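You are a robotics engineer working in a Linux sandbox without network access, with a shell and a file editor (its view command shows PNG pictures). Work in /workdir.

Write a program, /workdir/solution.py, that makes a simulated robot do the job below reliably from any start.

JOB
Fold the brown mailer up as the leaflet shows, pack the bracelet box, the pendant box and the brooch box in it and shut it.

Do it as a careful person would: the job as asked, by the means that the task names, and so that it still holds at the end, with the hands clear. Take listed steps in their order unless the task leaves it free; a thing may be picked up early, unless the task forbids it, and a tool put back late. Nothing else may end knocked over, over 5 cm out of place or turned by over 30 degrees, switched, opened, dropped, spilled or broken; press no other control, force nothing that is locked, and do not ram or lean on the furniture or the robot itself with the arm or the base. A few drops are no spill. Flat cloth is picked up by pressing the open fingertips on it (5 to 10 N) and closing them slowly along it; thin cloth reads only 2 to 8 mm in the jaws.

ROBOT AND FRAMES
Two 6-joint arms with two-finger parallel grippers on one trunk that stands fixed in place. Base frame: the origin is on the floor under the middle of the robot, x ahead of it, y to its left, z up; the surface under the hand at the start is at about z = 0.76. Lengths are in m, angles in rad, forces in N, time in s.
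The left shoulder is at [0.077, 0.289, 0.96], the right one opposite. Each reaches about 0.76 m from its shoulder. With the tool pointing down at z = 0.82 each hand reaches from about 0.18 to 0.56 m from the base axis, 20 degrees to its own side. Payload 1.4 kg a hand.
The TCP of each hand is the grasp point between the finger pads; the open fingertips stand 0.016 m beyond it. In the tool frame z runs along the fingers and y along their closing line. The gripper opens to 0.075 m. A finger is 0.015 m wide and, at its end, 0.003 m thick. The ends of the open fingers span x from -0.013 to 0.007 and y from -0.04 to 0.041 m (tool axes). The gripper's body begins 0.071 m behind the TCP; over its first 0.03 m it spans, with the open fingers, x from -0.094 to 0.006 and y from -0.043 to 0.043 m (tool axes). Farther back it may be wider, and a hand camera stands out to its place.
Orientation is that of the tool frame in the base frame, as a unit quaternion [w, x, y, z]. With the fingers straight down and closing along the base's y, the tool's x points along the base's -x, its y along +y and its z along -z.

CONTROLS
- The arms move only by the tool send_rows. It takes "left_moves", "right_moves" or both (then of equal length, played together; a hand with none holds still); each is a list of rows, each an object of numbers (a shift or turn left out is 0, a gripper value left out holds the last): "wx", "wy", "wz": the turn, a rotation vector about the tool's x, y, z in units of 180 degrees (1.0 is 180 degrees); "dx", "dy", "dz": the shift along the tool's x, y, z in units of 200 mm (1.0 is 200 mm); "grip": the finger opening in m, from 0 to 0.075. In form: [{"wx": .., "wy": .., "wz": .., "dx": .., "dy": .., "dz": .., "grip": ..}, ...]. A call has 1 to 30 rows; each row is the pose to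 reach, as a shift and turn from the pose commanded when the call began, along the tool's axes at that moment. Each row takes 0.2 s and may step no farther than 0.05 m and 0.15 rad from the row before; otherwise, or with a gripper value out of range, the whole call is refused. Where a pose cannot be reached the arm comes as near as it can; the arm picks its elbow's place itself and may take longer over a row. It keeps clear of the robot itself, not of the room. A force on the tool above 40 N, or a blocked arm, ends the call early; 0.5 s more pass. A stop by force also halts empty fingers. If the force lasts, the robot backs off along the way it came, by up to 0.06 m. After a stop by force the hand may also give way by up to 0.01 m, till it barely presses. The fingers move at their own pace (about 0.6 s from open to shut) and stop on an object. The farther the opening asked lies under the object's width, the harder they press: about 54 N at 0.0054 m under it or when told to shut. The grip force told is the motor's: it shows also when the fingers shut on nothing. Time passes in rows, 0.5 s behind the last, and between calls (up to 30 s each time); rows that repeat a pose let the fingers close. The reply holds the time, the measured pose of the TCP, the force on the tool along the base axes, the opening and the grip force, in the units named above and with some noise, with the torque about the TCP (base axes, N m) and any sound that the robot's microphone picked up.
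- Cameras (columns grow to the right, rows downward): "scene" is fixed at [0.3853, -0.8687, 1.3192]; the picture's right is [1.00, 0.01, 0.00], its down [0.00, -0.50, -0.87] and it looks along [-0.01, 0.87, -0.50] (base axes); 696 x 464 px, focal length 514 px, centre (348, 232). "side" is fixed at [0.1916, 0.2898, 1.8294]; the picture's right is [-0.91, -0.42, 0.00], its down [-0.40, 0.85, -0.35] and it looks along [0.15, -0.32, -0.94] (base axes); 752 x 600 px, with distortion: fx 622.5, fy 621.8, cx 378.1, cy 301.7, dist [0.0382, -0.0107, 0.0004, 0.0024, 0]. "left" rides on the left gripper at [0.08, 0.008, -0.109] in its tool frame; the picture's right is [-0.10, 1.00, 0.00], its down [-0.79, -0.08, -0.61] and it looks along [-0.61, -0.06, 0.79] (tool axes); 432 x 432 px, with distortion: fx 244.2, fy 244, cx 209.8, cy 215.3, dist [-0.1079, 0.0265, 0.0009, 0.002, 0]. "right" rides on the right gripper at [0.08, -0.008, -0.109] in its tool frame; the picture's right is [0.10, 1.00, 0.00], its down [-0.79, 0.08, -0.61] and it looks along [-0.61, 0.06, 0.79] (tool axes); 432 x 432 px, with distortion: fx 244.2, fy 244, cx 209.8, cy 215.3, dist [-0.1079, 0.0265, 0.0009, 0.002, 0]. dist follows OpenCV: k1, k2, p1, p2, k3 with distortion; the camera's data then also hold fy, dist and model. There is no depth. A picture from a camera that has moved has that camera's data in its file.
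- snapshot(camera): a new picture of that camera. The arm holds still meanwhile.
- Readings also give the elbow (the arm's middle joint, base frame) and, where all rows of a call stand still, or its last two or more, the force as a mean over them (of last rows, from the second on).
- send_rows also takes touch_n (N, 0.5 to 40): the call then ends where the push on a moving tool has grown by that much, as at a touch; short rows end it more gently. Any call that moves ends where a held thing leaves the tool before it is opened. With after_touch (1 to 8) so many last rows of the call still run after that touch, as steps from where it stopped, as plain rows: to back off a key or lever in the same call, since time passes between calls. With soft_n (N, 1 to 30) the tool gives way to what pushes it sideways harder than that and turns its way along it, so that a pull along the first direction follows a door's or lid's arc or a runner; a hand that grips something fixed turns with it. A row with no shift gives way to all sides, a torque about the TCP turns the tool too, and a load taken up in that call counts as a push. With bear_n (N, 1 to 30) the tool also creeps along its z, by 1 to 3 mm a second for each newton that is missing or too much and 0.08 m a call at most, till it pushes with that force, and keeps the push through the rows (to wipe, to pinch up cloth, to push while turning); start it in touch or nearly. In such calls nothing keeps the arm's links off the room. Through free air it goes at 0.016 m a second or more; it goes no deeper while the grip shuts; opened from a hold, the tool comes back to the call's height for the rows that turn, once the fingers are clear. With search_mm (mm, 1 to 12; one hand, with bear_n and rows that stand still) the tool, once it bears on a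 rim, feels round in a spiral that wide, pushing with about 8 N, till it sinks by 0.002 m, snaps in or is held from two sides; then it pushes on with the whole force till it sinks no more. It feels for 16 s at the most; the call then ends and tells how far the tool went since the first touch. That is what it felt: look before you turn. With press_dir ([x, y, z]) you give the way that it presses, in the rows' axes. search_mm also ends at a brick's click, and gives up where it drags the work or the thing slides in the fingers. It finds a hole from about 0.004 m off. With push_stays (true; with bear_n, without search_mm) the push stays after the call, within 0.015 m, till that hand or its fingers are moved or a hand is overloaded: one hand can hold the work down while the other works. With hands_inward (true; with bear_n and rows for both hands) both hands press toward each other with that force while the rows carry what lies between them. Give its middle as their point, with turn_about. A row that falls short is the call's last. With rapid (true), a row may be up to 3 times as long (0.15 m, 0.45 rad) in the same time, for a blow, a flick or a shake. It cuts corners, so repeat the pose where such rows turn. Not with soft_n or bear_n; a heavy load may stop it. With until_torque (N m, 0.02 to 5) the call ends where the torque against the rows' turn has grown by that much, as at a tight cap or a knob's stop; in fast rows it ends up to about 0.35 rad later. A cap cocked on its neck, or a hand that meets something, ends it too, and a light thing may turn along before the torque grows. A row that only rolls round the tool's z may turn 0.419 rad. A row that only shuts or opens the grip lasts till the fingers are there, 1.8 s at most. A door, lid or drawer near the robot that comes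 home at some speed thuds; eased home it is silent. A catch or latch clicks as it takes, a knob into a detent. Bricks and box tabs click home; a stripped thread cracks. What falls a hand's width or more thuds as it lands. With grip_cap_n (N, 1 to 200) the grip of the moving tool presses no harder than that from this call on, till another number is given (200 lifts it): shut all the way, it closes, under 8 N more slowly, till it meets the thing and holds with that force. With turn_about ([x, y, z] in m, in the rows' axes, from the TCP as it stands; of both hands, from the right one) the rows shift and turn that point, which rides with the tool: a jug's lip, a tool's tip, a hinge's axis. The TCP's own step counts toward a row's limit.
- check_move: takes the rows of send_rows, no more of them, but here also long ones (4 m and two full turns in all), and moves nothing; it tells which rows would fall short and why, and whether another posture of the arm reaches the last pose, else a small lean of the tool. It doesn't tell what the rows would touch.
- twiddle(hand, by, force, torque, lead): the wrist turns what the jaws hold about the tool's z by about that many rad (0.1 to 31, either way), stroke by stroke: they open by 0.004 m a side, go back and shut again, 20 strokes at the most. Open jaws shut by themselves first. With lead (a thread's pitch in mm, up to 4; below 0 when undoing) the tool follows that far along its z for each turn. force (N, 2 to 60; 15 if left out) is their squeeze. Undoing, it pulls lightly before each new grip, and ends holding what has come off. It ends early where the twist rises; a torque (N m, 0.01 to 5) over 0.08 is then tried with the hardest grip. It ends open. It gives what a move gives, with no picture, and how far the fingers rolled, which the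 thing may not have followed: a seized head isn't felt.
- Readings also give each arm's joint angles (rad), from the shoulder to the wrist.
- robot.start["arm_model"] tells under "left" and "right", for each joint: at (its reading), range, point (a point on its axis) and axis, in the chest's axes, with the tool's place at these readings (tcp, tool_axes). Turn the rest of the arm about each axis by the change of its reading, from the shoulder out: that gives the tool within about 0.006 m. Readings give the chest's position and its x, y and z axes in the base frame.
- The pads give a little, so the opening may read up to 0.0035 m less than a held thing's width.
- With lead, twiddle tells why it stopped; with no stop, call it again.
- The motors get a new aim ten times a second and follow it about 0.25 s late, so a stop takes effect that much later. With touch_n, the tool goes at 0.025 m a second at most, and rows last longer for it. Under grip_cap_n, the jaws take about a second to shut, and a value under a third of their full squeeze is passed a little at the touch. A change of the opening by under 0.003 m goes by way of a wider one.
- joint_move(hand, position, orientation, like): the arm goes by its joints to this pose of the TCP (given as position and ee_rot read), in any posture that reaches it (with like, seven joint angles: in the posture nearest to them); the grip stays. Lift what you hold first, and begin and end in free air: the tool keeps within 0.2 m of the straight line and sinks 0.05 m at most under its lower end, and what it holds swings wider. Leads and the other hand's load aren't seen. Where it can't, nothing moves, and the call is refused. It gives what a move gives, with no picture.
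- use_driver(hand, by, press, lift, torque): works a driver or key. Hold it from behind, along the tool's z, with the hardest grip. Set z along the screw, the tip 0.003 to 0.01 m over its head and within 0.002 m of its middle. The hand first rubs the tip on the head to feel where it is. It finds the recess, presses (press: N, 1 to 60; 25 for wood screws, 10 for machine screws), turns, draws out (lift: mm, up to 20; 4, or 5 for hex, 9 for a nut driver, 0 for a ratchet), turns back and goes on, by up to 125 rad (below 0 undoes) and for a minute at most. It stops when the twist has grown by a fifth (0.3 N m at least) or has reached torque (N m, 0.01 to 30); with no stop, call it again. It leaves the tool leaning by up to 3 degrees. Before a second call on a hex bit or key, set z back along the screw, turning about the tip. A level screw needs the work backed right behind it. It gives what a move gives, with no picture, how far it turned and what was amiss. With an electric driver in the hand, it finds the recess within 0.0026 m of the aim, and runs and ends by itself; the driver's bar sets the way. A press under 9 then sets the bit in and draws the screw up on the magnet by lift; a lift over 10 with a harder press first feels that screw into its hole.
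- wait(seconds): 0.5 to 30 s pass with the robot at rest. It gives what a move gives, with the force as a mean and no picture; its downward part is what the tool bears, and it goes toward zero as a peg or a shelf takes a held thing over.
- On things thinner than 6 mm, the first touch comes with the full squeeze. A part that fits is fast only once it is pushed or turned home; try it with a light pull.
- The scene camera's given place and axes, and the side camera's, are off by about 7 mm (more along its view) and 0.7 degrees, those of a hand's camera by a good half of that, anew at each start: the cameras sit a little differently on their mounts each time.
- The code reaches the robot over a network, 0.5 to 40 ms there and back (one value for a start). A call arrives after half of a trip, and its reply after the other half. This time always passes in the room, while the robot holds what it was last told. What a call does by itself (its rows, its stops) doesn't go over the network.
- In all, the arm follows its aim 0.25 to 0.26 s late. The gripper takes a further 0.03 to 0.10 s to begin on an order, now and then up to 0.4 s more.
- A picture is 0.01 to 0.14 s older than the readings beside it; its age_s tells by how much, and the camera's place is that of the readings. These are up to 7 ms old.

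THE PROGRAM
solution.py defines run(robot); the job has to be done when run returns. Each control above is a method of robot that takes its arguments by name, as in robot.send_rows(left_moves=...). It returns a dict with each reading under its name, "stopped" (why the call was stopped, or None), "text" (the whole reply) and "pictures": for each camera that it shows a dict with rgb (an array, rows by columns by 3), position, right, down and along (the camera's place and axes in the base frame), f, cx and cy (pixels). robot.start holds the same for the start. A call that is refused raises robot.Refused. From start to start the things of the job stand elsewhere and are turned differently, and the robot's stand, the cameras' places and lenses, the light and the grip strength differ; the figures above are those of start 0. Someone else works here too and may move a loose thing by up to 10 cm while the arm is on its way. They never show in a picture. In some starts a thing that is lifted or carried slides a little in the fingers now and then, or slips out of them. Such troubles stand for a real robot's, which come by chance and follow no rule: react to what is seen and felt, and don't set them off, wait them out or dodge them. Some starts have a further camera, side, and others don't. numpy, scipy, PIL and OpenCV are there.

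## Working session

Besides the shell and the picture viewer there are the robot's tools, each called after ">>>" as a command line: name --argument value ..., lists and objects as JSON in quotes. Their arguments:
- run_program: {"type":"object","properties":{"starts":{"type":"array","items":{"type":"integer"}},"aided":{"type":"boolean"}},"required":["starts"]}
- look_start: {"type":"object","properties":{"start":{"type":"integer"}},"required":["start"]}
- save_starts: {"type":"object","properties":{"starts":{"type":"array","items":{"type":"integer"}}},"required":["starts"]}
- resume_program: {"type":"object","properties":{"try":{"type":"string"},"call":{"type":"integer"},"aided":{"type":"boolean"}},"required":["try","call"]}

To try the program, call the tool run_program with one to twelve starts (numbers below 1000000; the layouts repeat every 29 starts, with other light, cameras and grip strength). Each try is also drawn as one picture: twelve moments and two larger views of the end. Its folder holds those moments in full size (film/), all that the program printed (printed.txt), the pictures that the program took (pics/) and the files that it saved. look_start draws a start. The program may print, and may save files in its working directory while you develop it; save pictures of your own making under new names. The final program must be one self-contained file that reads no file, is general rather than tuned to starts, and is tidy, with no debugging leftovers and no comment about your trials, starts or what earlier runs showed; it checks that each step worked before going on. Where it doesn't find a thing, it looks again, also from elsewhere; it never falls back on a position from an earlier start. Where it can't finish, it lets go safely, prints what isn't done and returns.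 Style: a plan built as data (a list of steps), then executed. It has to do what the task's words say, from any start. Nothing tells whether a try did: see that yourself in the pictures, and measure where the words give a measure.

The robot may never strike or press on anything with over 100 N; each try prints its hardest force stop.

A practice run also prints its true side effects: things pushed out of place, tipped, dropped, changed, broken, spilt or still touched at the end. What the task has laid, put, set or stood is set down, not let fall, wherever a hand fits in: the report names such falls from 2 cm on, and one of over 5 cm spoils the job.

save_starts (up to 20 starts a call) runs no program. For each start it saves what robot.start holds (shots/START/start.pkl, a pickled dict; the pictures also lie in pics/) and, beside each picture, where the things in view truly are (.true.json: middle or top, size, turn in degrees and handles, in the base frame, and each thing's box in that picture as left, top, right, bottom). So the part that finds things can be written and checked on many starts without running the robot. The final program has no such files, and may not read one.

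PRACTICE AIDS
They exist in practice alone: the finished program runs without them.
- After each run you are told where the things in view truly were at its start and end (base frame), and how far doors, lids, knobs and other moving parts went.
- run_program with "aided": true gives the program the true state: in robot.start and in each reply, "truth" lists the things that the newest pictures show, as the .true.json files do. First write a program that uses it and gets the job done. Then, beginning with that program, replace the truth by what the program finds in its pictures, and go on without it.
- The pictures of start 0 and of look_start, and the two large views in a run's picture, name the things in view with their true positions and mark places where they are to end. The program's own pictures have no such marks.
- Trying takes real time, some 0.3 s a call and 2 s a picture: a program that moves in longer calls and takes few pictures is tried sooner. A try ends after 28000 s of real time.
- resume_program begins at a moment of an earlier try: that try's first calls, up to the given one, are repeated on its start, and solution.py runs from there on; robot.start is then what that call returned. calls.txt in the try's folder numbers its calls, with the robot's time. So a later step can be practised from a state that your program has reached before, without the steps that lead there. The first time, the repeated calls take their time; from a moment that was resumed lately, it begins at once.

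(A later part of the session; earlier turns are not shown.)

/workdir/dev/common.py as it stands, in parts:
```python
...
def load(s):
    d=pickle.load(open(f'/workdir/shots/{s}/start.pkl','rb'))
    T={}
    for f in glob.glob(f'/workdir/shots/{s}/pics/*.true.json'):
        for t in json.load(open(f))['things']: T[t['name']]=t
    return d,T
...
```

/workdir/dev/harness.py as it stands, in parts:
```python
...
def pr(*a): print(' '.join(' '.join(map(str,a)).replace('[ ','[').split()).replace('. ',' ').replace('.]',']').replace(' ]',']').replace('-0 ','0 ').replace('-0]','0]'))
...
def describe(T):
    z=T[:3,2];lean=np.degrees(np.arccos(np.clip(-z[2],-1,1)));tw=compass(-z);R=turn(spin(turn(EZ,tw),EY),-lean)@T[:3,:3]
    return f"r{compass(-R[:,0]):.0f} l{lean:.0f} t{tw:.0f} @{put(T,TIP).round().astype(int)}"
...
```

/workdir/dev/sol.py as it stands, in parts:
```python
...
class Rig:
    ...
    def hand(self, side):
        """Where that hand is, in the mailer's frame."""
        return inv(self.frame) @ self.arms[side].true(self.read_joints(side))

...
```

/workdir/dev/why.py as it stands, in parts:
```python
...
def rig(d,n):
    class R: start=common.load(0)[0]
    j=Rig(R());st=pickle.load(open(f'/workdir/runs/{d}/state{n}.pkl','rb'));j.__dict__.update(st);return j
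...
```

```bash
cd /workdir; cat src/h_plan.py dev/harness.py dev/flow.py dev/why.py dev/mk.sh dev/s.sh dev/f.sh dev/try.py
```

```text
# ---------------------------------------------------------------- the plan

@dataclass
class Step:
    name: str
    action: Callable
    subject: str
    done: Callable
    station: Station = None
    creases: tuple = ()  # those that the step may leave at any angle
    tries: int = 4
    vital: bool = True


def bent(low, high, *creases):
    """A test of whether these creases' angles add up to something between low and high."""
    return lambda job: low <= sum(job.angles[name] for name in creases) <= high


def wing_can_be_gripped(job):
    return on_face("left lid wing", job.angles, 60, 212)[2] > 12


def ears_folded(side):
    return lambda job: min(job.angles[f"{side} {end} ear"] for end in ("front", "back")) >= EAR_LEAST


def is_shut(job):
    return bent(176, 190, "back wall", "lid")(job) and bent(80, 110, "tuck flap")(job)


def build_plan():
    plan = [
        Step("move the boxes out of the way", Job.clear_way, "", lambda job: job.erected() or not job.in_the_way(),
             tries=10, vital=False),
        Step("lift a lid wing", Job.crease_wing, "left", wing_can_be_gripped, FOR_BACK, ("left lid wing",)),
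        Step("raise the back wall", Job.back_wall, "left", bent(72, 110, "back wall"), FOR_BACK,
             ("back wall", "lid", "left lid wing", "left back ear", "right back ear")),
        Step("raise the front wall", Job.front_wall, "left", bent(72, 110, "front wall"), FOR_FRONT,
             ("front wall", "left front ear", "right front ear"))]
    plan += [Step(f"fold the {side} ears in", Job.ears, side, ears_folded(side), FOR_FRONT,
                  (f"{side} front ear", f"{side} back ear")) for side in SIGN]
    for side in SIGN:
        creases = tuple(side_swings(side, 0, 0))
        plan += [
            Step(f"raise the {side} side", Job.raise_side, side, bent(40, 290, *creases),
                 FOR_RIGHT_EDGE if side == "right" else FOR_SIDES, creases),
            Step(f"roll the {side} side in", Job.roll_side, side, lambda job, side=side: side in job.standing_sides(),
                 FOR_SIDES, creases),
            Step(f"click the {side} tabs home", Job.latch_side, side, lambda job, side=side: job.latched[side] >= 2,
                 FOR_SIDES, creases, tries=2, vital=False)]
    plan += [Step(f"pack the {name}", Job.pack, name, lambda job, name=name: job.packed(name), FOR_LID, tries=9)
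             for name in BOX_SIZES]
    plan += [Step("fold the tuck flap", Job.tuck_flap, "right", bent(52, 115, "tuck flap"), FOR_LID, ("lid", "tuck flap"))]
    plan += [Step(f"fold the {side} lid wing", Job.lid_wing, side, bent(87, 120, f"{side} lid wing"), FOR_LID,
                  ("lid", "tuck flap", f"{side} lid wing")) for side in ("right", "left")]
    return plan + [Step("shut the lid", Job.shut, "right", is_shut, FOR_LID,
                        ("lid", "tuck flap", "left lid wing", "right lid wing"), tries=5)]


def run(robot):
    job, plan = Job(robot), build_plan()
    try:
        job.find_blank()
        job.survey()
        job.scan_table()
        job.execute(plan)
    except Failed as failure:
        print(f"Giving up: {failure}.")
        job.withdraw()
    undone = [step.name for step in plan if not step.done(job)]
    print("Not done: " + "; ".join(undone) if undone else "The mailer is folded, packed and shut.")
import os
os.environ['OMP_NUM_THREADS']=os.environ['OPENBLAS_NUM_THREADS']='1'
import sys,pickle,time,traceback,copy
import sol
from sol import *
np.set_printoptions(precision=1,suppress=True,linewidth=200)
CEN={'floor':(0,0),'front wall':(-101.8,0),'back wall':(102.2,0),'lid':(202.2,0)}
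for sd,s in SIGN.items():
    for k,v in {'front ear':(-100.8,135),'back ear':(100.8,135),'outer wall':(0,144),'wall top':(0,182.9),'inner wall':(0,221.2),'lid wing':(203.6,123.8)}.items(): CEN[f'{sd} {k}']=(v[0],v[1]*s)
def pr(*a): print(' '.join(' '.join(map(str,a)).replace('[ ','[').split()).replace('. ',' ').replace('.]',']').replace(' ]',']').replace('-0 ','0 ').replace('-0]','0]'))
def short(k): return ''.join(w[0] for w in k.split())
def describe(T):
    z=T[:3,2];lean=np.degrees(np.arccos(np.clip(-z[2],-1,1)));tw=compass(-z);R=turn(spin(turn(EZ,tw),EY),-lean)@T[:3,:3]
    return f"r{compass(-R[:,0]):.0f} l{lean:.0f} t{tw:.0f} @{put(T,TIP).round().astype(int)}"
def tdict(r): return {(t['name'].replace('brown mailer ','') if t['name']!='brown mailer' else 'floor'):t for t in r.get('truth') or []}
def tplace(T,ang,guess):
    K=[k for k in T if k in CEN]
    if not K: return np.array(guess,float),0
    Q=np.array([T[k]['centre'] for k in K])*1000;free=[k for k in PANELS if k!='floor' and k not in T and family(k)&set(K)]
    def f(x):
        F=panel_frames({**ang,**dict(zip(free,x[3:]))});return np.r_[(put(placed(*x[:3]),np.array([put(F[k],np.r_[CEN[k],1.4]) for k in K]))-Q).ravel(),(x[2:]-x0[2:])*.01]
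    x0=np.r_[guess,[ang.get(k,0) for k in free]];r=least_squares(f,x0,loss='soft_l1',max_nfev=30);ang.update({k:round(v,1) for k,v in zip(free,r.x[3:])});return r.x[:3],np.abs(r.fun).max()
class Spy:
    gauge=np.eye(4)
    def __init__(s,robot,n=0):
        s.r=robot;s.start=robot.start;s.Refused=robot.Refused;s.n=n;s.ang={};s.T={};s.take(robot.start)
    def take(s,r):
        if r.get('truth'): s.T={k:{**t,'centre':put(s.gauge,np.array(t['centre'])*1000)/1000,'yaw':t.get('yaw',0)+compass(s.gauge[:,0])} for k,t in tdict(r).items() if 'centre' in t};s.ang.update({k:t['now'] for k,t in s.T.items() if 'now' in t})
        for l in r.get('text','').split('\n'):
            if l and not l.startswith(('left','right','chest','clock','stopped in','truth','hardest')) and not r.get('pictures'): print('   TEXT',s.n,l[:100])
    def __getattr__(s,name):
        def f(**k):
            r=getattr(s.r,name)(**k);s.n+=1;s.take(r);return r
        return f
class Dev(Job):
    def __init__(s,robot,resume=None):
        sys.stdout=open('out.txt','w',buffering=1);s.log=[];s.t0=time.time();s.shown={}
        (Rig if resume else Job).__init__(s,Spy(robot))
        if resume:
            d,n=resume;st=pickle.load(open(f'/workdir/runs/{d}/state{n}.pkl','rb'));s.robot.n=n;s.robot.ang={**st.pop('ang'),**s.robot.ang};s.__dict__.update(st);s.robot.gauge=s.gauge;s.robot.take(robot.start)
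            if abs(s.reply['clock']-robot.start['clock'])>1 and robot.start['clock']>0:
                a,_=min(pickle.load(open(f'/workdir/runs/{d}/trace.pkl','rb')),key=lambda e:abs(e[1]['clock']-robot.start['clock']));s.reply=robot.start
                for h,arm in s.arms.items(): arm.aim=a[h];arm.pose=arm.true(arm.ik(a[h]));arm.gap=s.read_gap(h)
    def ready(s):
        """calibrates, or takes the calibration that an earlier run made on this start"""
        st=s.robot.start;s.key='%.4f_%.4f'%tuple(st['pictures']['scene']['position'][:2]);path=f'/workdir/dev/cal/{s.key}.pkl'
        s.number=int(os.getcwd().split('start')[-1])
        if os.path.exists(path):
            c=pickle.load(open(path,'rb'));s.place=c['place'];s.scene_pose=c['scene'];s.gauge=c['gauge'];s.table_edges=c['edges']
            for h in SIGN: s.arms[h].trim=c[h];s.take_readings_as_aim(h)
        else:
            s.find_blank();pr('found',s.place);s.survey()
            true=np.load('/workdir/dev/poses.npy')[s.number%29]*[1000,1000,57.296]+[0,0,.11];s.gauge=placed(*s.place)@inv(placed(*true));pr('place',s.place,'error',s.place-true)
            for h in SIGN: pr(h,(s.arms[h].trim-TRIM_MEAN)/(TRIM_SPREAD+1e-9))
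            pickle.dump(dict(edges=s.table_edges,place=s.place,scene=s.scene_pose,gauge=s.gauge,number=s.number,**{h:s.arms[h].trim for h in SIGN}),open(path,'wb'))
        s.robot.gauge=s.gauge;import common;np.set_printoptions(precision=1,suppress=True,linewidth=200)
        s.robot.take({'truth':list(common.load(s.number%29)[1].values())});s.scan_table()
    def view(s,cam):
        v=Job.view(s,cam);s.log.append(dict(cam=cam,tag='view',n=s.robot.n,view=copy.copy(v),truth=s.robot.T,ang=dict(s.robot.ang),place=s.place,angles=dict(s.angles)));return v
    def save(s,tag=''):
        st={k:v for k,v in s.__dict__.items() if k not in('robot','log','t0','shown')};st['ang']=s.robot.ang
        pickle.dump(st,open(f'state{s.robot.n}.pkl','wb'));pr(f'== {s.robot.n} t{s.reply["clock"]:.0f}',s.place.round(),' '.join(f'{short(k)}={v:.0f}' for k,v in s.angles.items() if abs(v-s.told.get(k,0))>1.5));s.told=dict(s.angles)
    def snap(s,cam,tag=''):
        if cam=='side':
            if 'side' in s.robot.start['pictures']: s.robot.snapshot(camera=cam)
        else: s.view(cam)
    def trueboxes(s,T):
        for k in BOX_SIZES:
            if k in T: s.boxes[k]=pose(turn(EZ,T[k]['yaw']+(90 if T[k]['size'][1]>T[k]['size'][0]+.005 else 0)),np.array(T[k]['centre'])*1000)
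    def peek(s,cam): s.snap(cam,'peek')
    def truelook(s,cams=('side','scene')):
        for c in cams: s.snap(c,'look')
        if os.getcwd().startswith('/tmp'): return
        s.trueboxes(s.robot.T);tplace(s.robot.T,s.robot.ang,s.place);s.angles.update(s.robot.ang);s.place,e=tplace(s.robot.T,s.robot.ang,s.place);s.note('look')
    def look(s,creases=()):
        for h in SIGN: s.stand_by(h)
        B=dict(s.boxes);s.truelook(('left','right','scene'));s.log[-1]['creases']=creases;s.boxes={**s.boxes,**B};s.save()
    def spot(s,name,*a):
        r=Job.spot(s,name,*a);B=dict(s.boxes);s.trueboxes(s.robot.T);m=90 if 'broo' in name else 180
        if name in B and name in s.robot.T: e=inv(s.boxes[name])@B[name];pr('  spot',name[:4],r,e[:2,3].round(),round((compass(e[:,0])+m/2)%m-m/2))
        else: pr('  spot',name[:4],r)
        s.boxes=B;return r
    def note(s,tag,side=None,want=None):
        R=s.robot;p,e=tplace(R.T,R.ang,s.place);d=inv(s.frame)@placed(*p);o=f'{R.n} {tag}'
        if side:
            tip=put(s.hand(side),TIP);o+=f' {side[0]} tip{tip.round()} F{s.read_force(side).round()}'+(f' gap {s.read_gap(side):.1f}' if abs(s.read_gap(side)-s.arms[side].gap)>1.5 or tag.startswith('grip') else '')
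            if want is not None: o+=f' lag{tip-put(want,TIP)}'
        ch={short(k):v for k,v in R.ang.items() if abs(v-s.shown.get(k,0))>.7};s.shown.update({k:v for k,v in R.ang.items() if short(k) in ch})
        pr(o,' '.join(f'{k}={v}' for k,v in ch.items()),(f'off{np.r_[d[:2,3],p[2]-s.place[2]]}' if np.abs(np.r_[d[:2,3],2*(p[2]-s.place[2])]).max()>1 else '')+(f' e{e:.0f}' if e>2 else '')+(f' TILT {R.T["floor"]["tilt"]}' if R.T.get('floor',{}).get('tilt') else ''))
    def choose(s,*a,**k):
        o=Job.choose(s,*a,**k)
        if sys._getframe(1).f_code.co_name!='stand_by': print('  plan %.2f %.2f'%s.cramp,' | '.join(x.side[0]+' '+describe(x.poses[min(1,len(x.poses)-1)]) for x in o))
        return o
    def play(s,*a,**k):
        try: Job.play(s,*a,**k)
        finally: s.trace.append(({h:s.arms[h].aim for h in SIGN},{k:v for k,v in s.reply.items() if k not in('pictures','truth','text')}))
    trace=[];told={}
    def do(s,f):
        try: f()
        except Failed as e: print('FAILED',s.robot.n,str(e)[:110],[f.name for f in traceback.extract_tb(e.__traceback__)][2:5])
        except Exception: traceback.print_exc(file=sys.stdout,limit=-3)
        print(f'end clock {s.reply["clock"]:.0f} real {time.time()-s.t0:.0f} cpu {time.process_time():.0f}')
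        pickle.dump(s.log,open('log.pkl','wb'));pickle.dump(s.trace,open('trace.pkl','wb'))
    def show(s): pr(s.place,' '.join(f'{short(k)}={v:.0f}' for k,v in s.angles.items() if abs(v)>2))
    def need(s,*c):
        for k,lo,hi in c:
            if not lo<=s.angles[k]<=hi and not os.getcwd().startswith('/tmp'): raise Failed(f'{k} is {s.angles[k]}')
import sys; sys.path.insert(0,'/workdir/dev')
from harness import *
def run(robot):
    j=Dev(robot)
    def f():
        j.ready();j.save();j.execute(build_plan())
    j.do(f)
from harness import *
import common
np.set_printoptions(precision=1,suppress=True,linewidth=200)
def rig(d,n):
    class R: start=common.load(0)[0]
    j=Rig(R());st=pickle.load(open(f'/workdir/runs/{d}/state{n}.pkl','rb'));j.__dict__.update(st);return j
def why(j,st,top=1):
    ways,cr,_=j.rate(st)
    for w,c in list(zip(ways,cr))[:top]:
        s=st.way(w);arm=j.arms[s.side];P=j.frame@s.poses;q=arm.motor(P,spin(j.frame,s.forces))
        room=np.minimum(q-JOINT_LOW,JOINT_HIGH-q);m,k=np.unravel_index(room.argmin(),room.shape)
        o=f'cramp {c:.2f} cost {s.cost:.2f} {describe(s.poses[min(1,len(P)-1)])} -> {describe(s.poses[-1])} joint{k} m{m} {room.min():.2f}'
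        B=arm.balls(P,s.gaps);L=put(inv(j.frame),B);A={**j.angles,**s.angles}
        for name in PANELS:
            d=card_distance(L,A,[p for p in PANELS if p!=name])-BALL_RADII
            if name in s.touches: d[...,:FINGERS]=99
            m,k=np.unravel_index(d.argmin(),d.shape)
            if d.min()<6: o+=f' | {short(name)} m{m} b{k} {d.min():.0f}'
        pr(o,'body %.1f'%j.near_body(B).max())
# usage: mk.sh rundir state <<body
{ echo "import sys; sys.path.insert(0,'/workdir/dev')
from harness import *
def run(robot):
    j=Dev(robot,('$1',$2))
    def f():"; sed 's/^/        /'; echo "    j.do(f)"; } > /workdir/solution.py; sh /workdir/dev/build.sh
# s.sh run : one line per start with steps and resulting angles
for d in /workdir/runs/$1_*; do echo "[$(basename $d)] $(grep -E '^==|##|Trouble|FAIL|Error|STOP|leant|thud|^end' $d/out.txt | sed -E 's/^== ([0-9]+) t[0-9]+ \[[^]]*\]/@\1/; s/^[0-9]+ ## /|/; s/ the / /g; s/Trouble while trying to [^:]*:/!!/; s/ +TEXT//' | cut -c1-70 | tr '\n' ' ' | tr -s ' ')"; done
# f.sh dir from to
grep -v -E 'look$|@\[ ?-[0-9]+ +-?1[456][0-9] +2[34][0-9]\]' /workdir/runs/$1/out.txt | sed -n "/$2/,\$p" | sed -E 's/ [lr](fe|be|ow)=(89|90)[.0-9]*//g' | head -${3:-30} | cut -c1-${4:-150}
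import sys,os,runpy;sys.path.insert(0,'/workdir/dev')
from harness import *
import harness
N=int(sys.argv[1]);os.makedirs(f'/tmp/fake_start{N}',exist_ok=True);os.chdir(f'/tmp/fake_start{N}')
import common;D,TT=common.load(N);PP=np.load('/workdir/dev/poses.npy')[N%29]*[1000,1000,57.296]
class Refused(Exception): pass
class Fake:
    Refused=Refused
    def __init__(s): s.T={h:pose(DOWN,(300,150*SIGN[h],980)) for h in SIGN};s.g={h:.075 for h in SIGN};s.t=0;s.start=D
    def rep(s):
        r={'stopped':None,'clock':s.t,'text':''}
        for h,T in s.T.items():
            x,y,z,w=Rotation.from_matrix(T[:3,:3]).as_quat();r.update({h+'_position':T[:3,3]/1000,h+'_ee_rot':[w,x,y,z],h+'_force':[0,0,0],h+'_opening':max(s.g[h],.002)})
        return r
    def send_rows(s,**k):
        for h in SIGN:
            if h+'_moves' in k:
                m=k[h+'_moves'][-1];n=len(k[h+'_moves']);s.T[h]=s.T[h]@pose(rot(np.pi*np.array([m['wx'],m['wy'],m['wz']])),200*np.array([m['dx'],m['dy'],m['dz']]));s.g[h]=m['grip']
        s.t+=.5+.2*n;return s.rep()
    def wait(s,seconds): s.t+=seconds;return s.rep()
    def snapshot(s,camera): s.t+=1;return {'pictures':D['pictures']}
def fd(s,side,target,*a): s.move(side,target);return 0
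Dev.feel_down=fd;Dev.hand=lambda s,side:inv(s.frame)@s.arms[side].pose;Dev.read_force=lambda s,side:spin(inv(s.frame),s.arms[side].force)
def ready(s):
    s.number=N;s.table_edges=np.array({15:[[.756,.655,324],[.655,-.756,-400]],7:[[1,0,243],[0,-1,-355]],23:[[1,0,243],[0,-1,-350]],14:[[1,0,283],[0,-1,-398]],16:[[1,0,280],[0,-1,-500]]}.get(N,[[1,0,min(PP[0]-125,283)],[0,-1,-PP[1]-295]]),float);s.place=PP;s.gauge=np.eye(4);s.trueboxes(TT);s.bare=(TABLE_GRID[:,0]>260)&(TABLE_GRID[:,1]>-340)&(TABLE_GRID[:,0]<690)
    if len(sys.argv)>2:
        for h in SIGN: s.park(h)
        for h in SIGN:
            for g in s.survey_poses(h,15): s.travel(h,g,WIDE)
            s.park(h)
Dev.ready=ready;Dev.spot=lambda *a:True;Dev.holds_box=lambda *a:True;Dev.hear=lambda s,r:s.__dict__.update(reply=r,clicks=2)
Dev.note=lambda s,t,*a,**k:t[:2]=='##' and print(t)
i0=Dev.__init__
def init(s,robot,*a,**k):
    i0(s,robot,*a,**k)
    for h in SIGN: robot.T[h]=s.arms[h].aim
Dev.__init__=init
out=sys.stdout;f=Fake();runpy.run_path('/workdir/solution.py')['run'](f);sys.stdout=out;print(open('out.txt').read(),'robot time %.0f'%f.t)
```

```bash
cd /workdir; cat src/c_vision.py
```

```text
# ---------------------------------------------------------------- seeing

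def choices(*ranges):
    return np.stack(np.meshgrid(*ranges, indexing="ij")).reshape(len(ranges), -1).astype(float)


def stated_pose(picture):
    u, _, v = np.linalg.svd(np.transpose([picture["right"], picture["down"], picture["along"]]))
    return pose(u @ v, np.multiply(picture["position"], 1000))


class View:
    """A picture and the pose of the camera that took it."""

    def __init__(self, camera, picture, place, robot_balls, cast):
        self.camera, self.pose, self.rgb, self.cast = camera, place, np.asarray(picture["rgb"], np.uint8), cast
        self.focal = np.array([picture["f"], picture.get("fy", picture["f"])])
        self.centre = np.array([picture["cx"], picture["cy"]])
        self.lens = np.array(picture.get("dist", np.zeros(5)), float)
        self.size = np.array(self.rgb.shape[1::-1])
        self.open = np.ones(self.rgb.shape[:2], np.uint8)
        for ball in robot_balls:
            ahead = put(inv(place), ball[:3])
            if ahead[2] > ball[3] + 20 and norm(ahead[:2]) - ball[3] < 1.3 * ahead[2]:
                rim = ball[:3] + ball[3] * unit(choices(*[(-1, -.3, .3, 1)] * 3).T)
                cv2.fillConvexPoly(self.open, cv2.convexHull(self.project(rim)[0].astype(np.int32)), 0)
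        if camera in SIGN:
            self.open[int(self.centre[1] + .36 * self.focal[1]):] = 0

    def project(self, points, place=None):
        """The pixels of points in the base frame, and whether they lie in the picture."""
        back = inv(self.pose if place is None else place)
        ahead = points @ np.swapaxes(back[..., :3, :3], -1, -2) + back[..., None, :3, 3]
        flat = np.clip(ahead[..., :2] / np.maximum(ahead[..., 2:], 1), -1.5, 1.5)
        k1, k2, p1, p2, k3 = self.lens
        r = (flat ** 2).sum(-1, keepdims=True)
        bent = flat * (1 + r * (k1 + r * (k2 + r * k3)) + 2 * flat @ [[p2], [p1]]) + r * (p2, p1)
        pixels = bent * self.focal + self.centre
        return pixels, (ahead[..., 2] > 30) & (r[..., 0] < 2.1) & ((pixels > 3) & (pixels < self.size - 4)).all(-1)

    def colours(self, blur=.7):
        return cv2.GaussianBlur(np.float32(self.rgb) / np.float32(self.cast), (0, 0), blur)

    def table_cast(self):
        """The colour that the grey table has in this picture, scaled to a mean of 1."""
        pixels, inside = self.project(choices(range(200, 660, 10), range(-350, 450, 10), [TABLE]).T)
        colours = sample(self.colours(1.5), pixels[inside & (sample(self.open, pixels) > 0)]) + 1
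        if len(colours) < 50:
            return self.cast
        colours = colours[colours.min(1) >= .6 * np.percentile(colours.min(1), 90)]
        warmth = colours[:, 0] / colours[:, 2]
        grey = np.median(colours[warmth < 1.12 * np.percentile(warmth, 15)], 0) * self.cast
        return grey / grey.mean()

    def hues(self, blur=.7):
        red, green, blue = np.moveaxis(np.log(self.colours(blur) + 8), -1, 0)
        return red - green, green - blue, green

    def brownness(self, blur=.7):
        """About 0.6 on card and about 0 on the table."""
        red, yellow, _ = self.hues(blur)
        return np.clip(np.minimum(red / .33, yellow / .45), 0, .65)

    def likeness(self, name):
        """1 where the picture has the colour of that box and 0 where it has not."""
        red, yellow, _ = self.hues(1)
        if name == "bracelet box":
            return np.clip((red - 2 * np.maximum(yellow, 0) - .15) / .3, 0, 1)
        if name == "pendant box":
            return np.clip((-yellow - np.maximum(red, 0) - .04) / .12, 0, 1)
        return np.float32(np.interp(self.brownness(1), (.04, .19, .42, .55), (0, 1, 1, 0)))


def sample(image, pixels):
    flat = np.float32(pixels).reshape(-1, 2)
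    rows = np.resize(flat, (len(flat) // 1024 + 1, 1024, 2))
    values = cv2.remap(image, rows, None, cv2.INTER_LINEAR, borderMode=cv2.BORDER_REPLICATE)
    return values.reshape(-1, *image.shape[2:])[:len(flat)].reshape(pixels.shape[:-1] + image.shape[2:])


def edge_marks(step=5):
    """Points along all cut edges and creases: their panel, place, outward direction and whether they are cut."""
    marks = []
    for number, (name, panel) in enumerate(PANELS.items()):
        children = [child for child in PANELS.values() if child.parent == name]
        for first, last, normal in zip(panel.outline, np.roll(panel.outline, -1, 0), panel.normals):
            count = int(norm(last - first) / step)
            for point in first + np.outer((np.arange(count) + .5) / max(count, 1), last - first):
                far = normal @ panel.out > .99
                notch = far and name == "front wall" and abs(point[1]) < 12
                tab = far and "inner" in name and 20 < abs(point[0]) < 50
                if not (notch or tab or any(child.outside(point + .5 * normal) < 0 for child in children)):
                    marks.append((number, point, normal, normal @ panel.out > -.99))
    return map(np.array, zip(*marks))


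MARK_PANEL, MARK_POINT, MARK_NORMAL, MARK_CUT = edge_marks()


def family(*names):
    """These panels and all that hang on them."""
    names = set(names)
    for name, panel in PANELS.items():
        if panel.parent in names:
            names.add(name)
    return names


def stacked_frames(place, angles):
    frames = panel_frames(angles)
    return np.stack(np.broadcast_arrays(*[placed(*place) @ frames[name] for name in PANELS]), -3)


def card_depth(frames, eye, points):
    """How far in front of each point (-inf: nowhere) the ray from the eye first meets card."""
    nearest = np.full(points.shape[:-1], np.inf)
    for number, panel in enumerate(PANELS.values()):
        back = inv(frames[..., number, :, :])
        origin = put(back, eye)[..., None, :]
        rays = (points - eye) @ np.swapaxes(back[..., :3, :3], -1, -2)
        share = (CARD / 2 - origin[..., 2]) / (rays[..., 2] + 1e-9)
        hit = (share > 0) & (panel.outside(origin + rays * share[..., None]) < .3)
        nearest = np.where(hit, np.minimum(nearest, share), nearest)
    return (1 - nearest) * norm(points - eye)


def across(view, points, along, inward):
    """Pixels of edge points, unit steps across the edge away from the inward side, and whether they are in sight."""
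    pixels, inside = view.project(points)
    steps = unit((view.project(points + along)[0] - pixels)[..., ::-1] * (-1, 1))
    steps *= np.where(((view.project(points + inward)[0] - pixels) * steps).sum(-1, keepdims=True) > 0, -1, 1)
    return pixels, steps, inside & (sample(view.open, pixels) > 0)


def marks_in_view(view, frames, marks):
    own = frames[..., MARK_PANEL[marks], :, :]
    points, normals = put(own, MARK_POINT[marks]), spin(own, MARK_NORMAL[marks])
    pixels, steps, seen = across(view, points, np.cross(normals, own[..., :3, 2]), -normals)
    return points, normals, pixels, steps, seen & (card_depth(frames, view.pose[:3, 3], points) < 4)


def find_edges(view, frames, angles, reach, images):
    """Looks across each visible edge for where it really is: (panels, points on them, pixels, steps, weights)."""
    brown, tan = images
    bent = np.array([angles.get(name, 0) > 30 for name in PANELS])
    marks = np.flatnonzero(MARK_CUT | bent[MARK_PANEL])
    points, normals, pixels, steps, seen = marks_in_view(view, frames, marks)
    marks, points, normals, pixels, steps = (each[seen] for each in (marks, points, normals, pixels, steps))
    own, eye = frames[MARK_PANEL[marks]], view.pose[:3, 3]
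    beside = unit(np.cross(points - eye, np.cross(normals, own[:, :3, 2])))
    beside *= np.sign((beside * normals).sum(-1, keepdims=True))
    outline = np.isinf(card_depth(frames, eye, points + 5 * beside))
    face = np.sign(((eye - points) * own[:, :3, 2]).sum(-1, keepdims=True)) * EZ
    local = MARK_POINT[marks] + CARD / 2 * outline[:, None] * np.where(MARK_CUT[marks, None], face, spin(inv(own), beside))
    offsets = np.arange(-reach - 2, reach + 2.1, .5)
    lines = pixels[:, None] + steps[:, None] * offsets[:, None]
    hue, shade, offsets = sample(brown, lines), sample(tan, lines), offsets[4:-4]
    fall = shade[:, 3:-5] - shade[:, 5:-3]
    step = 2 * np.abs(fall) / (shade[:, 4:-4] + 10) * (np.minimum(hue[:, :-8], hue[:, 8:]) > .25)
    strength = np.where(outline[:, None], hue[:, 1:-7] - hue[:, 7:-1], step) * sample(view.open, lines)[:, 4:-4]
    best = (np.minimum(strength, .4) + .05 * strength - .15 * np.abs(offsets) / reach).argmax(1)
    near = np.abs(offsets - offsets[best, None]) < 2.1
    energy = np.where(outline[:, None], np.maximum(fall, 0), fall) ** 2 * near + 1e-9 * near
    found = pixels + steps * (energy @ offsets / energy.sum(1))[:, None]
    weights = (strength[np.arange(len(best)), best] > .18) * np.where(outline, 1, .5 * (reach < 9))
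    return MARK_PANEL[marks], local, found, steps, weights, outline


@dataclass
class Fit:
    place: np.ndarray
    angles: dict
    doubts: dict
    agreement: float
    support: int
    sharpness: np.ndarray


def fit_card(views, place, angles, spreads, place_spread, camera_spread, reaches):
    """Fits the mailer's place, the angles named in `spreads` and the views' own poses to the edges seen."""
    names = list(spreads)
    scale = np.r_[place_spread, list(spreads.values()), np.tile(np.repeat(camera_spread, 3), len(views))]
    starts, first = [view.pose for view in views], 3 + len(names)
    images = [(view.brownness(), np.maximum(view.colours() @ np.float32([1, 0, -1]), 0)) for view in views]

    def state(x):
        x = x * scale
        bent = {**angles, **{name: angles[name] + x[..., 3 + i] for i, name in enumerate(names)}}
        shifts = np.split(x[..., first:], len(views), -1)
        return (place + x[..., :3]).T, bent, [start @ nudge(shift) for start, shift in zip(starts, shifts)]

    x = np.zeros(len(scale))
    for reach in reaches:
        where, bent, poses = state(x)
        for view, camera in zip(views, poses):
            view.pose = camera
        edges = [find_edges(view, stacked_frames(where, bent), bent, reach, pair) for view, pair in zip(views, images)]
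        trust, outline = (np.concatenate([edge[k] for edge in edges]) for k in (4, 5))
        for _ in range(3):
            where, bent, poses = state(x + 1e-4 * np.eye(len(x) + 1, len(x), -1))
            frames = stacked_frames(where, bent)
            misses = np.concatenate([((view.project(put(frames[:, panels], points), camera)[0] - found) * steps).sum(-1)
                                     for view, camera, (panels, points, found, steps, *_) in zip(views, poses, edges)], 1)
            weights = trust ** 2 / (1 + (misses[0] / max(reach / 5, .8)) ** 2) / max(reach / 2, 2.5) ** 2
            slopes = (misses[1:] - misses[0]) / 1e-4
            sharpness = slopes * weights @ slopes.T
            x = x - np.linalg.solve(sharpness + np.eye(len(x)), slopes @ (weights * misses[0]) + x)
    where, bent, poses = state(x)
    for view, camera in zip(views, poses):
        view.pose = camera
    good = (np.abs(misses[0]) < 1.5) & (trust > 0) & outline
    doubts = np.sqrt(np.diag(np.linalg.inv(sharpness + np.eye(len(x))))) * scale
    return Fit(where, {name: float(angle) for name, angle in bent.items()}, dict(zip(names, doubts[3:])),
               good.sum() / max(outline.sum(), 1), good.sum(), (sharpness / np.outer(scale, scale))[-6:, -6:])


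def search_place(views, place, angles, reach, swing):
    """The places around this one at which the mailer's outline parts card best from everything else."""
    frames = stacked_frames(place, angles)
    probes = []
    for view in views:
        eye = view.pose[:3, 3]
        own = frames[MARK_PANEL[::5]]
        points, normals = put(own, MARK_POINT[::5]), spin(own, MARK_NORMAL[::5])
        outline = np.isinf(card_depth(frames, eye, points + 12 * normals))
        pairs = put(inv(placed(*place)), (points + np.multiply.outer((-12, 12), normals))[:, outline])
        probes.append((view, view.brownness(1.5), pairs.reshape(-1, 3)))

    def scores(places):
        total = 0
        for view, brown, points in probes:
            pixels, inside = view.project(put(placed(*places.T)[:, None], points))
            inner, outer = np.split(np.where(inside & (sample(view.open, pixels) > 0), sample(brown, pixels), np.nan), 2, 1)
            total = total + np.nansum(np.clip(inner - outer, -.1, .35) - .1, 1)
        return total

    shifts = np.arange(-reach, reach + 1, 18)
    places = place + choices(shifts, shifts, np.arange(-swing, swing + 1, 6)).T
    rated = np.concatenate([scores(part) for part in np.array_split(places, len(places) // 500 + 1)])
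    best = []
    for candidate in places[np.argsort(-rated)[:12]]:
        for size in (1, .4):
            near = candidate + size * choices(*[range(-2, 3)] * 3).T * (6, 6, 2)
            candidate = near[scores(near).argmax()]
        best.append(candidate)
    return best[scores(np.array(best)).argmax()]


def search_angles(views, place, angles, trials):
    """Of the trial angles (equally many for each crease named), those at which the edges show best."""
    moved = np.isin(list(PANELS), list(family(*trials)))
    hinged = np.array([panel.parent in family(*trials) for panel in PANELS.values()])
    bent = np.array([np.max(trials.get(name, angles.get(name, 0))) > 30 for name in PANELS])
    marks = np.flatnonzero(moved[MARK_PANEL] & (MARK_CUT | (hinged & bent)[MARK_PANEL]))
    marks = marks[::1 + len(marks) // 90]
    frames = stacked_frames(place, {**angles, **trials})
    total = 0
    for view in views:
        _, _, pixels, steps, seen = marks_in_view(view, frames, marks)
        brown, light = view.brownness(), np.log(view.colours()[..., 0] + 15)
        dx, dy = cv2.Sobel(light, -1, 1, 0) / 8, cv2.Sobel(light, -1, 0, 1) / 8
        grain = sample(cv2.GaussianBlur(np.dstack([dx * dx - dy * dy, 2 * dx * dy]), (0, 0), 1.3), pixels)
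        doubled = np.stack([steps[..., 0] ** 2 - steps[..., 1] ** 2, 2 * steps.prod(-1)], -1)
        edge = np.clip(np.sqrt(norm(grain)) / .04, 0, 1) * np.maximum((unit(grain) * doubled).sum(-1), 0) ** 6
        inner, outer = sample(brown, pixels - 4 * steps), sample(brown, pixels + 4 * steps)
        bare = np.clip((.3 - sample(cv2.dilate(brown, np.ones((7, 7))), pixels)) / .15, 0, 1)
        total = total + ((edge + .5 * np.clip((inner - outer) / .35, -1, 1) - bare - .35) * seen).sum(-1)
    return {name: float(values[total.argmax()]) for name, values in trials.items()}


def box_points(name):
    """Points all over a box's underside, in its own frame."""
    return choices(np.linspace(-.5, .5, 7), (-.5, 0, .5), (-.5,)).T * BOX_SIZES[name]


def lying(name, x, y, yaw, floor=0):
    return pose(p=(floor + BOX_SIZES[name][2] / 2) * EZ) @ placed(x, y, yaw)


def find_box(view, name, spots):
    """The pose, near one of the spots, at which a box on the table fits the picture best, and how well (up to 1)."""
    size, eye = np.array(BOX_SIZES[name], float), view.pose[:3, 3]
    image = np.dstack([view.likeness(name), view.hues(1)[2], view.open])
    normals = np.repeat([EX, EY, -EX, -EY], 7, 0)
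    rim = (normals + np.cross(EZ, normals) * np.tile(np.linspace(-.85, .85, 7), 4)[:, None] + EZ) * size / 2

    def scores(places, widths):
        boxes = lying(name, *places.T)[:, None]
        top, out = put(boxes, rim), spin(boxes, normals)
        foot = top - size * EZ * (((eye - top) * out).sum(-1, keepdims=True) > 0)
        pixels, inside = view.project(np.stack([foot - np.multiply.outer(widths, out), top - 2 * np.multiply.outer(widths, out),
                                                foot + np.multiply.outer(widths, out)]))
        colour, light, seen = np.moveaxis(sample(image, pixels), -1, 0)
        contrast = (light[1] - light[2]) * (1 if name == "brooch box" else -1)
        match = (.8 * colour[0] + .2 * colour[1] - colour[2]) * np.interp(contrast, (-.05, .12), (.3, 1))
        return (match * inside.all(0) * seen.min(0)).mean((0, 2))

    pixels, inside = view.project(np.c_[spots, np.full(len(spots), TABLE + size[2])])
    spots = spots[inside & (sample(cv2.blur(image[..., 0] * view.open, (7, 7)), pixels) > .25)]
    if not len(spots):
        return None, 0
    number, yaw = choices(range(len(spots)), range(0, 90 if size[0] == size[1] else 180, 10))
    places = np.c_[spots[number.astype(int)], yaw]
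    rated = np.concatenate([scores(part, [7]) for part in np.array_split(places, len(places) // 2000 + 1)])
    best = places[rated.argmax()]
    for step in (2.5, 1.5, 1, .5, .3):
        near = best + step * choices(*[range(-2, 3)] * 3).T
        best = near[scores(near, [1.5, 3, 6]).argmax()]
    return lying(name, *best), scores(best[None], [6])[0]


def find_table_edges(views, place):
    """The table's edges in front of and to the left of the flat blank: rows (a, b, c) with ax + by > c on the table."""
    grid = choices(range(80, 760, 4), range(-400, 760, 4), [TABLE]).T
    total, count = 0, 2
    for view in views:
        pixels, inside = view.project(grid)
        light = np.log(sample(view.colours(1).min(2), pixels) + 30)
        light = np.where(inside & (sample(view.open, pixels) > 0), light, np.nan).reshape(170, -1)
        slopes = np.clip(np.stack(np.gradient(light), -1).reshape(-1, 2), -.2, .2)
        total, count = total + np.nan_to_num(slopes), count + np.isfinite(slopes)
    slopes, blank = total / count, put(placed(*place), MARK_POINT)[:, :2]

    def best_line(bearing):
        normal = spin(turn(EZ, bearing), EX)[:2]
        offsets = (blank @ normal).min() + np.arange(-260, 70, 2)
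        rise = np.convolve(np.histogram(grid[:, :2] @ normal, offsets, weights=slopes @ normal)[0], np.hanning(9), "same")
        return rise.max(), bearing, (*normal, offsets[rise.argmax()] + 1)

    front = max(best_line(bearing) for bearing in range(-60, 61))
    left = max(best_line(front[1] - 90 + skew) for skew in range(-4, 5))
    return np.array([line if rise > 3 else (1, 0, 0) for rise, _, line in (front, left)])


def find_fingertip(view, pixel):
    """The apex of the dark finger that should end near this pixel."""
    corner = np.round(pixel).astype(int) - (24, 26)
    patch = view.rgb[corner[1]:corner[1] + 56, corner[0]:corner[0] + 48].mean(2)
    patch = cv2.resize(patch, None, fx=4, fy=4, interpolation=cv2.INTER_CUBIC)
    dark = np.uint8(patch < np.percentile(patch, (2, 60)).mean())
    dark = cv2.morphologyEx(dark, cv2.MORPH_OPEN, cv2.getStructuringElement(cv2.MORPH_ELLIPSE, (11, 11)))
    count, labels, stats, _ = cv2.connectedComponentsWithStats(dark)
    if count < 2:
        return pixel
    rows, columns = np.nonzero(labels == 1 + stats[1:, cv2.CC_STAT_AREA].argmax())
    return corner + np.array([columns[rows < rows.min() + 10].mean() + .5, rows.min()]) / 4 - .5


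APEXES = np.array([[5.7, -38.9, 14], [5.7, 38.9, 14]])


def calibrate(arms, views, place, reaches):
    """Fits the arms' trims to hand pictures of the flat blank; gives the blank's place and each picture's miss."""
    flat, sets = dict.fromkeys(PANELS, 0.0), []
    for arm in arms:
        own = [view for view in views if view.camera == arm.side]
        for view in own:
            view.pose = arm.eye(view.joints)
        fits = [fit_card([view], place, flat, {}, [1e-3] * 3, (.05, 12), reaches) for view in own]
        good = [(view, fit) for view, fit in zip(own, fits) if fit.agreement > .55 and fit.support > 50]
        if len(good) < 7:
            raise Failed(f"the {arm.side} camera does not see the blank well")
        expected = own[0].project(APEXES, arm.camera)[0]
        sets.append((arm, own[0], np.array([view.joints for view, _ in good]),
                     inv(np.array([view.pose for view, _ in good])) @ placed(*place),
                     np.array([np.linalg.cholesky(fit.sharpness * 6 / fit.support + 1e-9 * np.eye(6)) for _, fit in good]),
                     np.median([[find_fingertip(view, pixel) for pixel in expected] for view in own], 0)))

    def misses(x):
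        for (arm, view, joints, seen_from, weights, tips), trim in zip(sets, x[3:].reshape(len(sets), -1)):
            trim = TRIM_MEAN + TRIM_SPREAD * trim
            off = seen_from @ inv(placed(*place + x[:3])) @ arm.eye(joints, trim)
            yield (np.einsum("na,nab->nb", np.c_[rotvec(off[:, :3, :3]), off[:, :3, 3]], weights),
                   view.project(APEXES, arm.camera @ nudge(trim[6:12]))[0] - tips)

    x = least_squares(lambda x: np.concatenate([part.ravel() for pair in misses(x) for part in pair] + [.3 * x[3:]]),
                      np.zeros(3 + len(sets) * len(TRIM_MEAN)), loss="soft_l1", max_nfev=25, x_scale="jac").x
    for (arm, *_), trim in zip(sets, x[3:].reshape(len(sets), -1)):
        arm.trim = TRIM_MEAN + TRIM_SPREAD * trim
    return place + x[:3], np.concatenate([norm(poses) for poses, _ in misses(x)])
```

```bash
cd /workdir; sh dev/f.sh 069_start14 '^== 358' 22 170; echo; sh dev/f.sh 069_start7 '^== 354' 16 170; echo; sh dev/f.sh 069_start0 '^== 376' 30 170; ls runs/069_start14 runs/069_start14/film
```

```text
== 358 t703 [422 117 -3] bw=84 l=9 rwt=90 riw=89
358 ## pack the bracelet box
  plan 0.16 1.10 r r53 l24 t-127 @[  55 -375    4]
spot brac True [-1 0] 1
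360 moved [0.3 -0.4] 1 bw=88.1 l=0.8
363 grip r tip[ 56 -376 5] F[0 0 -1] gap 40.5 lag[0.7 -0.7 0.9]
368 grip down r tip[38 0 15] F[0 0 -2] gap 39.4 lag[1.5 0.4 2.3] bw=91.1 l=-0.2 tf=-74.3 off[-193.4 18.3 3.2] e21 TILT 12
   TEXT 372 heard: thud, thud, thud
375 look e688 TILT 76
== 375 t739 [516 81 -3] bw=91 l=0 tf=-74
  plan 0.00 0.16 l r0 l20 t-180 @[-19 105  42]
378 grip l tip[-20 104 42] F[1 0 0] gap 0.0 lag[-0.7 -1.4 -0.8] e688 TILT 76
Trouble while trying to pack the pendant box: the left hand has no card between its fingers.
386 look e688 TILT 76
== 386 t753 [516 81 -3]
  plan 0.00 0.16 l r0 l20 t-180 @[-19 105  42]
389 grip l tip[-20 104 42] F[1 0 0] gap 0.0 lag[-0.8 -0.8 -0.6] e688 TILT 76
Trouble while trying to pack the pendant box: the left hand has no card between its fingers.
397 look e688 TILT 76
== 397 t767 [516 81 -3]
  plan 0.00 0.16 l r0 l20 t-180 @[-19 105  42]
400 grip l tip[-19 104 42] F[1 0 0] gap 0.0 lag[-0.3 -1 -0.5] e688 TILT 76

== 354 t680 [417 116 0]
354 ## pack the bracelet box
  plan 0.61 1.30 r r80 l24 t-100 @[ -27 -503    4]
spot brac True [-5 -1] 0
356 moved [5.1 1.6] 0 bw=87.1 l=-1.8
359 grip r tip[-30 -500 6] F[0 0 -1] gap 40.5 lag[-2.6 -2.7 1.7]
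364 grip down r tip[35 -3 9] F[1 1 -1] gap 40.5 lag[-1.6 -3 -2.8] bw=88.1 l=4.1 off[-108 84.7 -28.1]
== 371 t715 [308 204 -25] bw=88 l=4
  plan 0.00 0.31 l r0 l20 t-180 @[-34 105  42]
374 grip l tip[-35 105 42] F[0 0 0] gap 8.8 lag[-0.6 0.4 0.1] row=88.4 rwt=86.3 liw=89.2
375 slid l tip[55 50 43] F[1 0 -1] gap 8.8 lag[-0.8 0.3 0.6] rwt=88.6 off[130.6 -29.3 24.9]
382 look bw=85.1 lwt=90.5 l=9.6
== 382 t733 [413 121 0] bw=85 l=10
382 ## pack the bracelet box
== 387 t736 [413 121 0]
387 ## pack the pendant box

== 376 t717 [421 120 0]
376 ## pack the bracelet box
  plan 0.00 0.15 r r32 l0 t-180 @[-142 -380    4]
spot brac True [-1 -1] 0
378 moved [0 0.4] 0 bw=87.5 l=0.6
380 STOP stopped in row 5 (right hand): the force on the tool changed by as muc [0.4, -0.4, 0.8] [1.1, 0.7, 3.4]
Trouble while trying to pack the bracelet box: an arm was stopped: stopped in row 5 (right hand): the force on the tool changed by as much as was asked; the commanded pos
388 look bw=83.6 l=8.8
== 388 t732 [421 120 0]
388 ## pack the bracelet box
  plan 0.00 0.15 r r32 l0 t-180 @[-142 -380    4]
spot brac False [61 -61] 1
spot brac True [-2 -2] -1
391 moved [61.5 -60] -1 bw=87.5 l=0.6
Trouble while trying to pack the bracelet box: the bracelet box is no longer where it was.
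396 look bw=83.6 l=8.8
== 396 t740 [421 120 0]
396 ## pack the bracelet box
  plan 0.14 1.07 r r30 l24 t-150 @[ -58 -398    4]
spot brac True [-1 -2] 0
398 moved [-0.6 -0.5] 1 bw=87.6 l=0.6
401 grip r tip[-58 -399 4] F[0 0 0] gap 40.3 lag[0.4 0.3 0.1]
405 grip down r tip[36 0 15] F[0 1 0] gap 40.3 lag[-0.3 -0.4 1.5]
412 look bw=83.6 l=8.8
== 412 t769 [421 120 0]
412 ## pack the pendant box
  plan 0.00 0.01 r r50 l10 t-130 @[  59 -380    4]
spot pend True [1 1] 0
414 moved [0 0] 0 bw=87.6 l=0.6
417 grip r tip[ 59 -379 5] F[0 0 0] gap 51.8 lag[0.4 0.9 0.6]
runs/069_start14:
calls.txt
film
film.png
log.pkl
out.txt
pics
printed.txt
solution.py
state124.pkl
state143.pkl
state162.pkl
state192.pkl
state216.pkl
state23.pkl
state240.pkl
state259.pkl
state283.pkl
state310.pkl
state333.pkl
state358.pkl
state375.pkl
state386.pkl
state397.pkl
state408.pkl
state419.pkl
state430.pkl
state441.pkl
state452.pkl
state46.pkl
state463.pkl
state474.pkl
state67.pkl
state7.pkl
state95.pkl
trace.pkl

runs/069_start14/film:
00_0s.png
01_40s.png
02_82s.png
03_154s.png
04_232s.png
05_341s.png
06_465s.png
07_549s.png
08_651s.png
09_767s.png
10_821s.png
11_861s.png
```

```bash
cd /workdir/dev; sed -n '355,372p' ../runs/069_start7/calls.txt | cut -c1-200; python3 - <<'E'
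from why import *
for d,n in (('069_start7',354),('069_start14',358)):
    j=rig(d,n);T=pickle.load(open(f'/workdir/runs/{d}/trace.pkl','rb'))
    t0=j.reply['clock']
    for a,r in T:
        if t0-3<r['clock']<t0+32:
            j.reply=r
            pr(round(r['clock'],1),'R',describe(j.hand('right')),'L',describe(j.hand('left')),r['right_force'],r['left_force'],r.get('heard'))
    print()
E
```

```text
355 684.4 s send_rows
356 684.5 s snapshot
357 685.9 s send_rows
358 687.4 s send_rows
359 689.7 s send_rows
360 691.3 s send_rows
361 696.8 s send_rows
362 701.7 s send_rows
363 703.4 s send_rows
364 705.2 s send_rows
365 706.7 s send_rows
366 709.0 s send_rows
367 710.5 s send_rows
368 715.0 s send_rows
369 715.0 s snapshot
370 715.1 s snapshot
371 715.1 s snapshot
372 718.9 s send_rows
678.6 R r-4 l37 t-108 @[-48 -208 239] L r0 l38 t104 @[-43 165 242] [-0.5, -0.8, -0.4] [0.3, -0.2, -1.2] None
680.3 R r0 l38 t-105 @[-50 -157 240] L r0 l38 t104 @[-43 165 242] [-0.7, -0.4, -0.4] [-0.4, -0.2, 0.0] None
684.4 R r79 l23 t-100 @[-28 -505 64] L r0 l38 t104 @[-43 165 242] [-0.1, -0.1, -0.7] [-0.5, 0.6, -0.6] None
685.9 R r80 l23 t-100 @[-29 -501 29] L r0 l38 t104 @[-43 165 242] [-0.8, 0.0, -0.3] [-0.9, -0.1, 0.1] None
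687.4 R r80 l23 t-100 @[-30 -500 6] L r0 l38 t104 @[-43 165 242] [0.0, -0.1, 0.6] [-0.2, -0.7, 0.1] None
689.7 R r80 l23 t-100 @[-30 -500 6] L r0 l38 t104 @[-43 165 242] [-0.8, 0.7, 0.8] [-0.5, 0.3, -0.8] None
691.3 R r80 l23 t-100 @[-30 -500 64] L r0 l38 t104 @[-43 165 242] [-0.2, -0.1, -0.8] [-0.6, 0.4, 0.2] None
701.7 R r93 l28 t-121 @[37 -1 111] L r0 l38 t104 @[-43 166 242] [0.4, 1.2, -0.5] [-0.6, -0.3, -0.5] None
703.4 R r93 l27 t-121 @[34 -2 36] L r0 l38 t104 @[-43 166 242] [0.1, 0.9, 0.5] [0.2, -1.1, 0.4] None
705.2 R r93 l27 t-121 @[35 -3 9] L r0 l38 t104 @[-43 166 242] [-0.9, -1.2, 1.1] [-1.0, 0.3, 0.1] None
706.7 R r93 l27 t-121 @[35 -3 9] L r0 l38 t104 @[-43 166 242] [0.6, -0.7, 0.7] [-0.3, -0.2, -0.3] None
709.0 R r93 l27 t-120 @[35 -2 106] L r0 l38 t104 @[-43 166 242] [-1.4, -1.1, -0.5] [1.4, -0.7, -0.3] None
710.5 R r93 l27 t-121 @[35 -2 107] L r0 l37 t105 @[-41 162 241] [-0.4, 0.6, -0.4] [0.6, 1.1, 0.7] None

699.9 R r0 l20 t180 @[ -2 -104 98] L r0 l38 t105 @[-43 163 239] [0.2, 0.1, 0.0] [0.0, -0.8, 0.3] None
702.7 R r0 l38 t-105 @[-43 -163 240] L r0 l38 t105 @[-43 163 239] [-0.1, 1.0, -0.2] [-0.3, 0.2, 0.2] None
705.9 R r53 l24 t-127 @[ 54 -375 65] L r0 l38 t105 @[-43 163 239] [0.6, -0.1, -0.8] [0.4, 0.2, -0.4] None
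707.3 R r53 l24 t-127 @[ 55 -375 29] L r0 l38 t105 @[-43 163 239] [0.0, 0.6, 0.5] [-0.2, -1.1, -0.3] None
708.8 R r53 l24 t-127 @[ 56 -376 5] L r0 l38 t105 @[-43 163 239] [0.3, 0.6, -0.2] [0.1, 0.5, -0.8] None
711.1 R r53 l24 t-127 @[ 56 -376 5] L r0 l38 t105 @[-43 163 239] [-0.4, 0.2, 1.1] [0.2, 0.5, 0.9] None
712.9 R r53 l24 t-126 @[ 54 -376 63] L r0 l38 t105 @[-43 163 239] [0.3, -0.1, -0.6] [0.2, 0.0, 0.4] None
723.8 R r94 l31 t-127 @[43 2 119] L r0 l38 t105 @[-43 163 239] [0.9, -0.5, 1.7] [-0.6, 0.0, -0.2] None
725.7 R r93 l30 t-126 @[37 -1 43] L r0 l38 t105 @[-43 163 239] [0.8, 1.5, 0.4] [0.1, 0.7, 0.3] None
727.4 R r93 l30 t-125 @[38 0 15] L r0 l38 t105 @[-43 163 239] [-0.3, 0.3, 2.1] [0.5, 0.4, -0.3] None
729.0 R r94 l30 t-125 @[37 -1 13] L r0 l38 t105 @[-43 163 239] [0.7, 0.5, 0.3] [0.9, -0.9, 0.6] None
731.4 R r94 l29 t-125 @[37 -1 112] L r0 l38 t105 @[-43 163 239] [0.2, 0.0, -0.8] [0.0, -0.2, -0.3] None
732.8 R r94 l29 t-125 @[37 -1 112] L r0 l38 t105 @[-43 163 239] [0.9, -0.6, -0.1] [0.3, -0.3, -0.5] None
```

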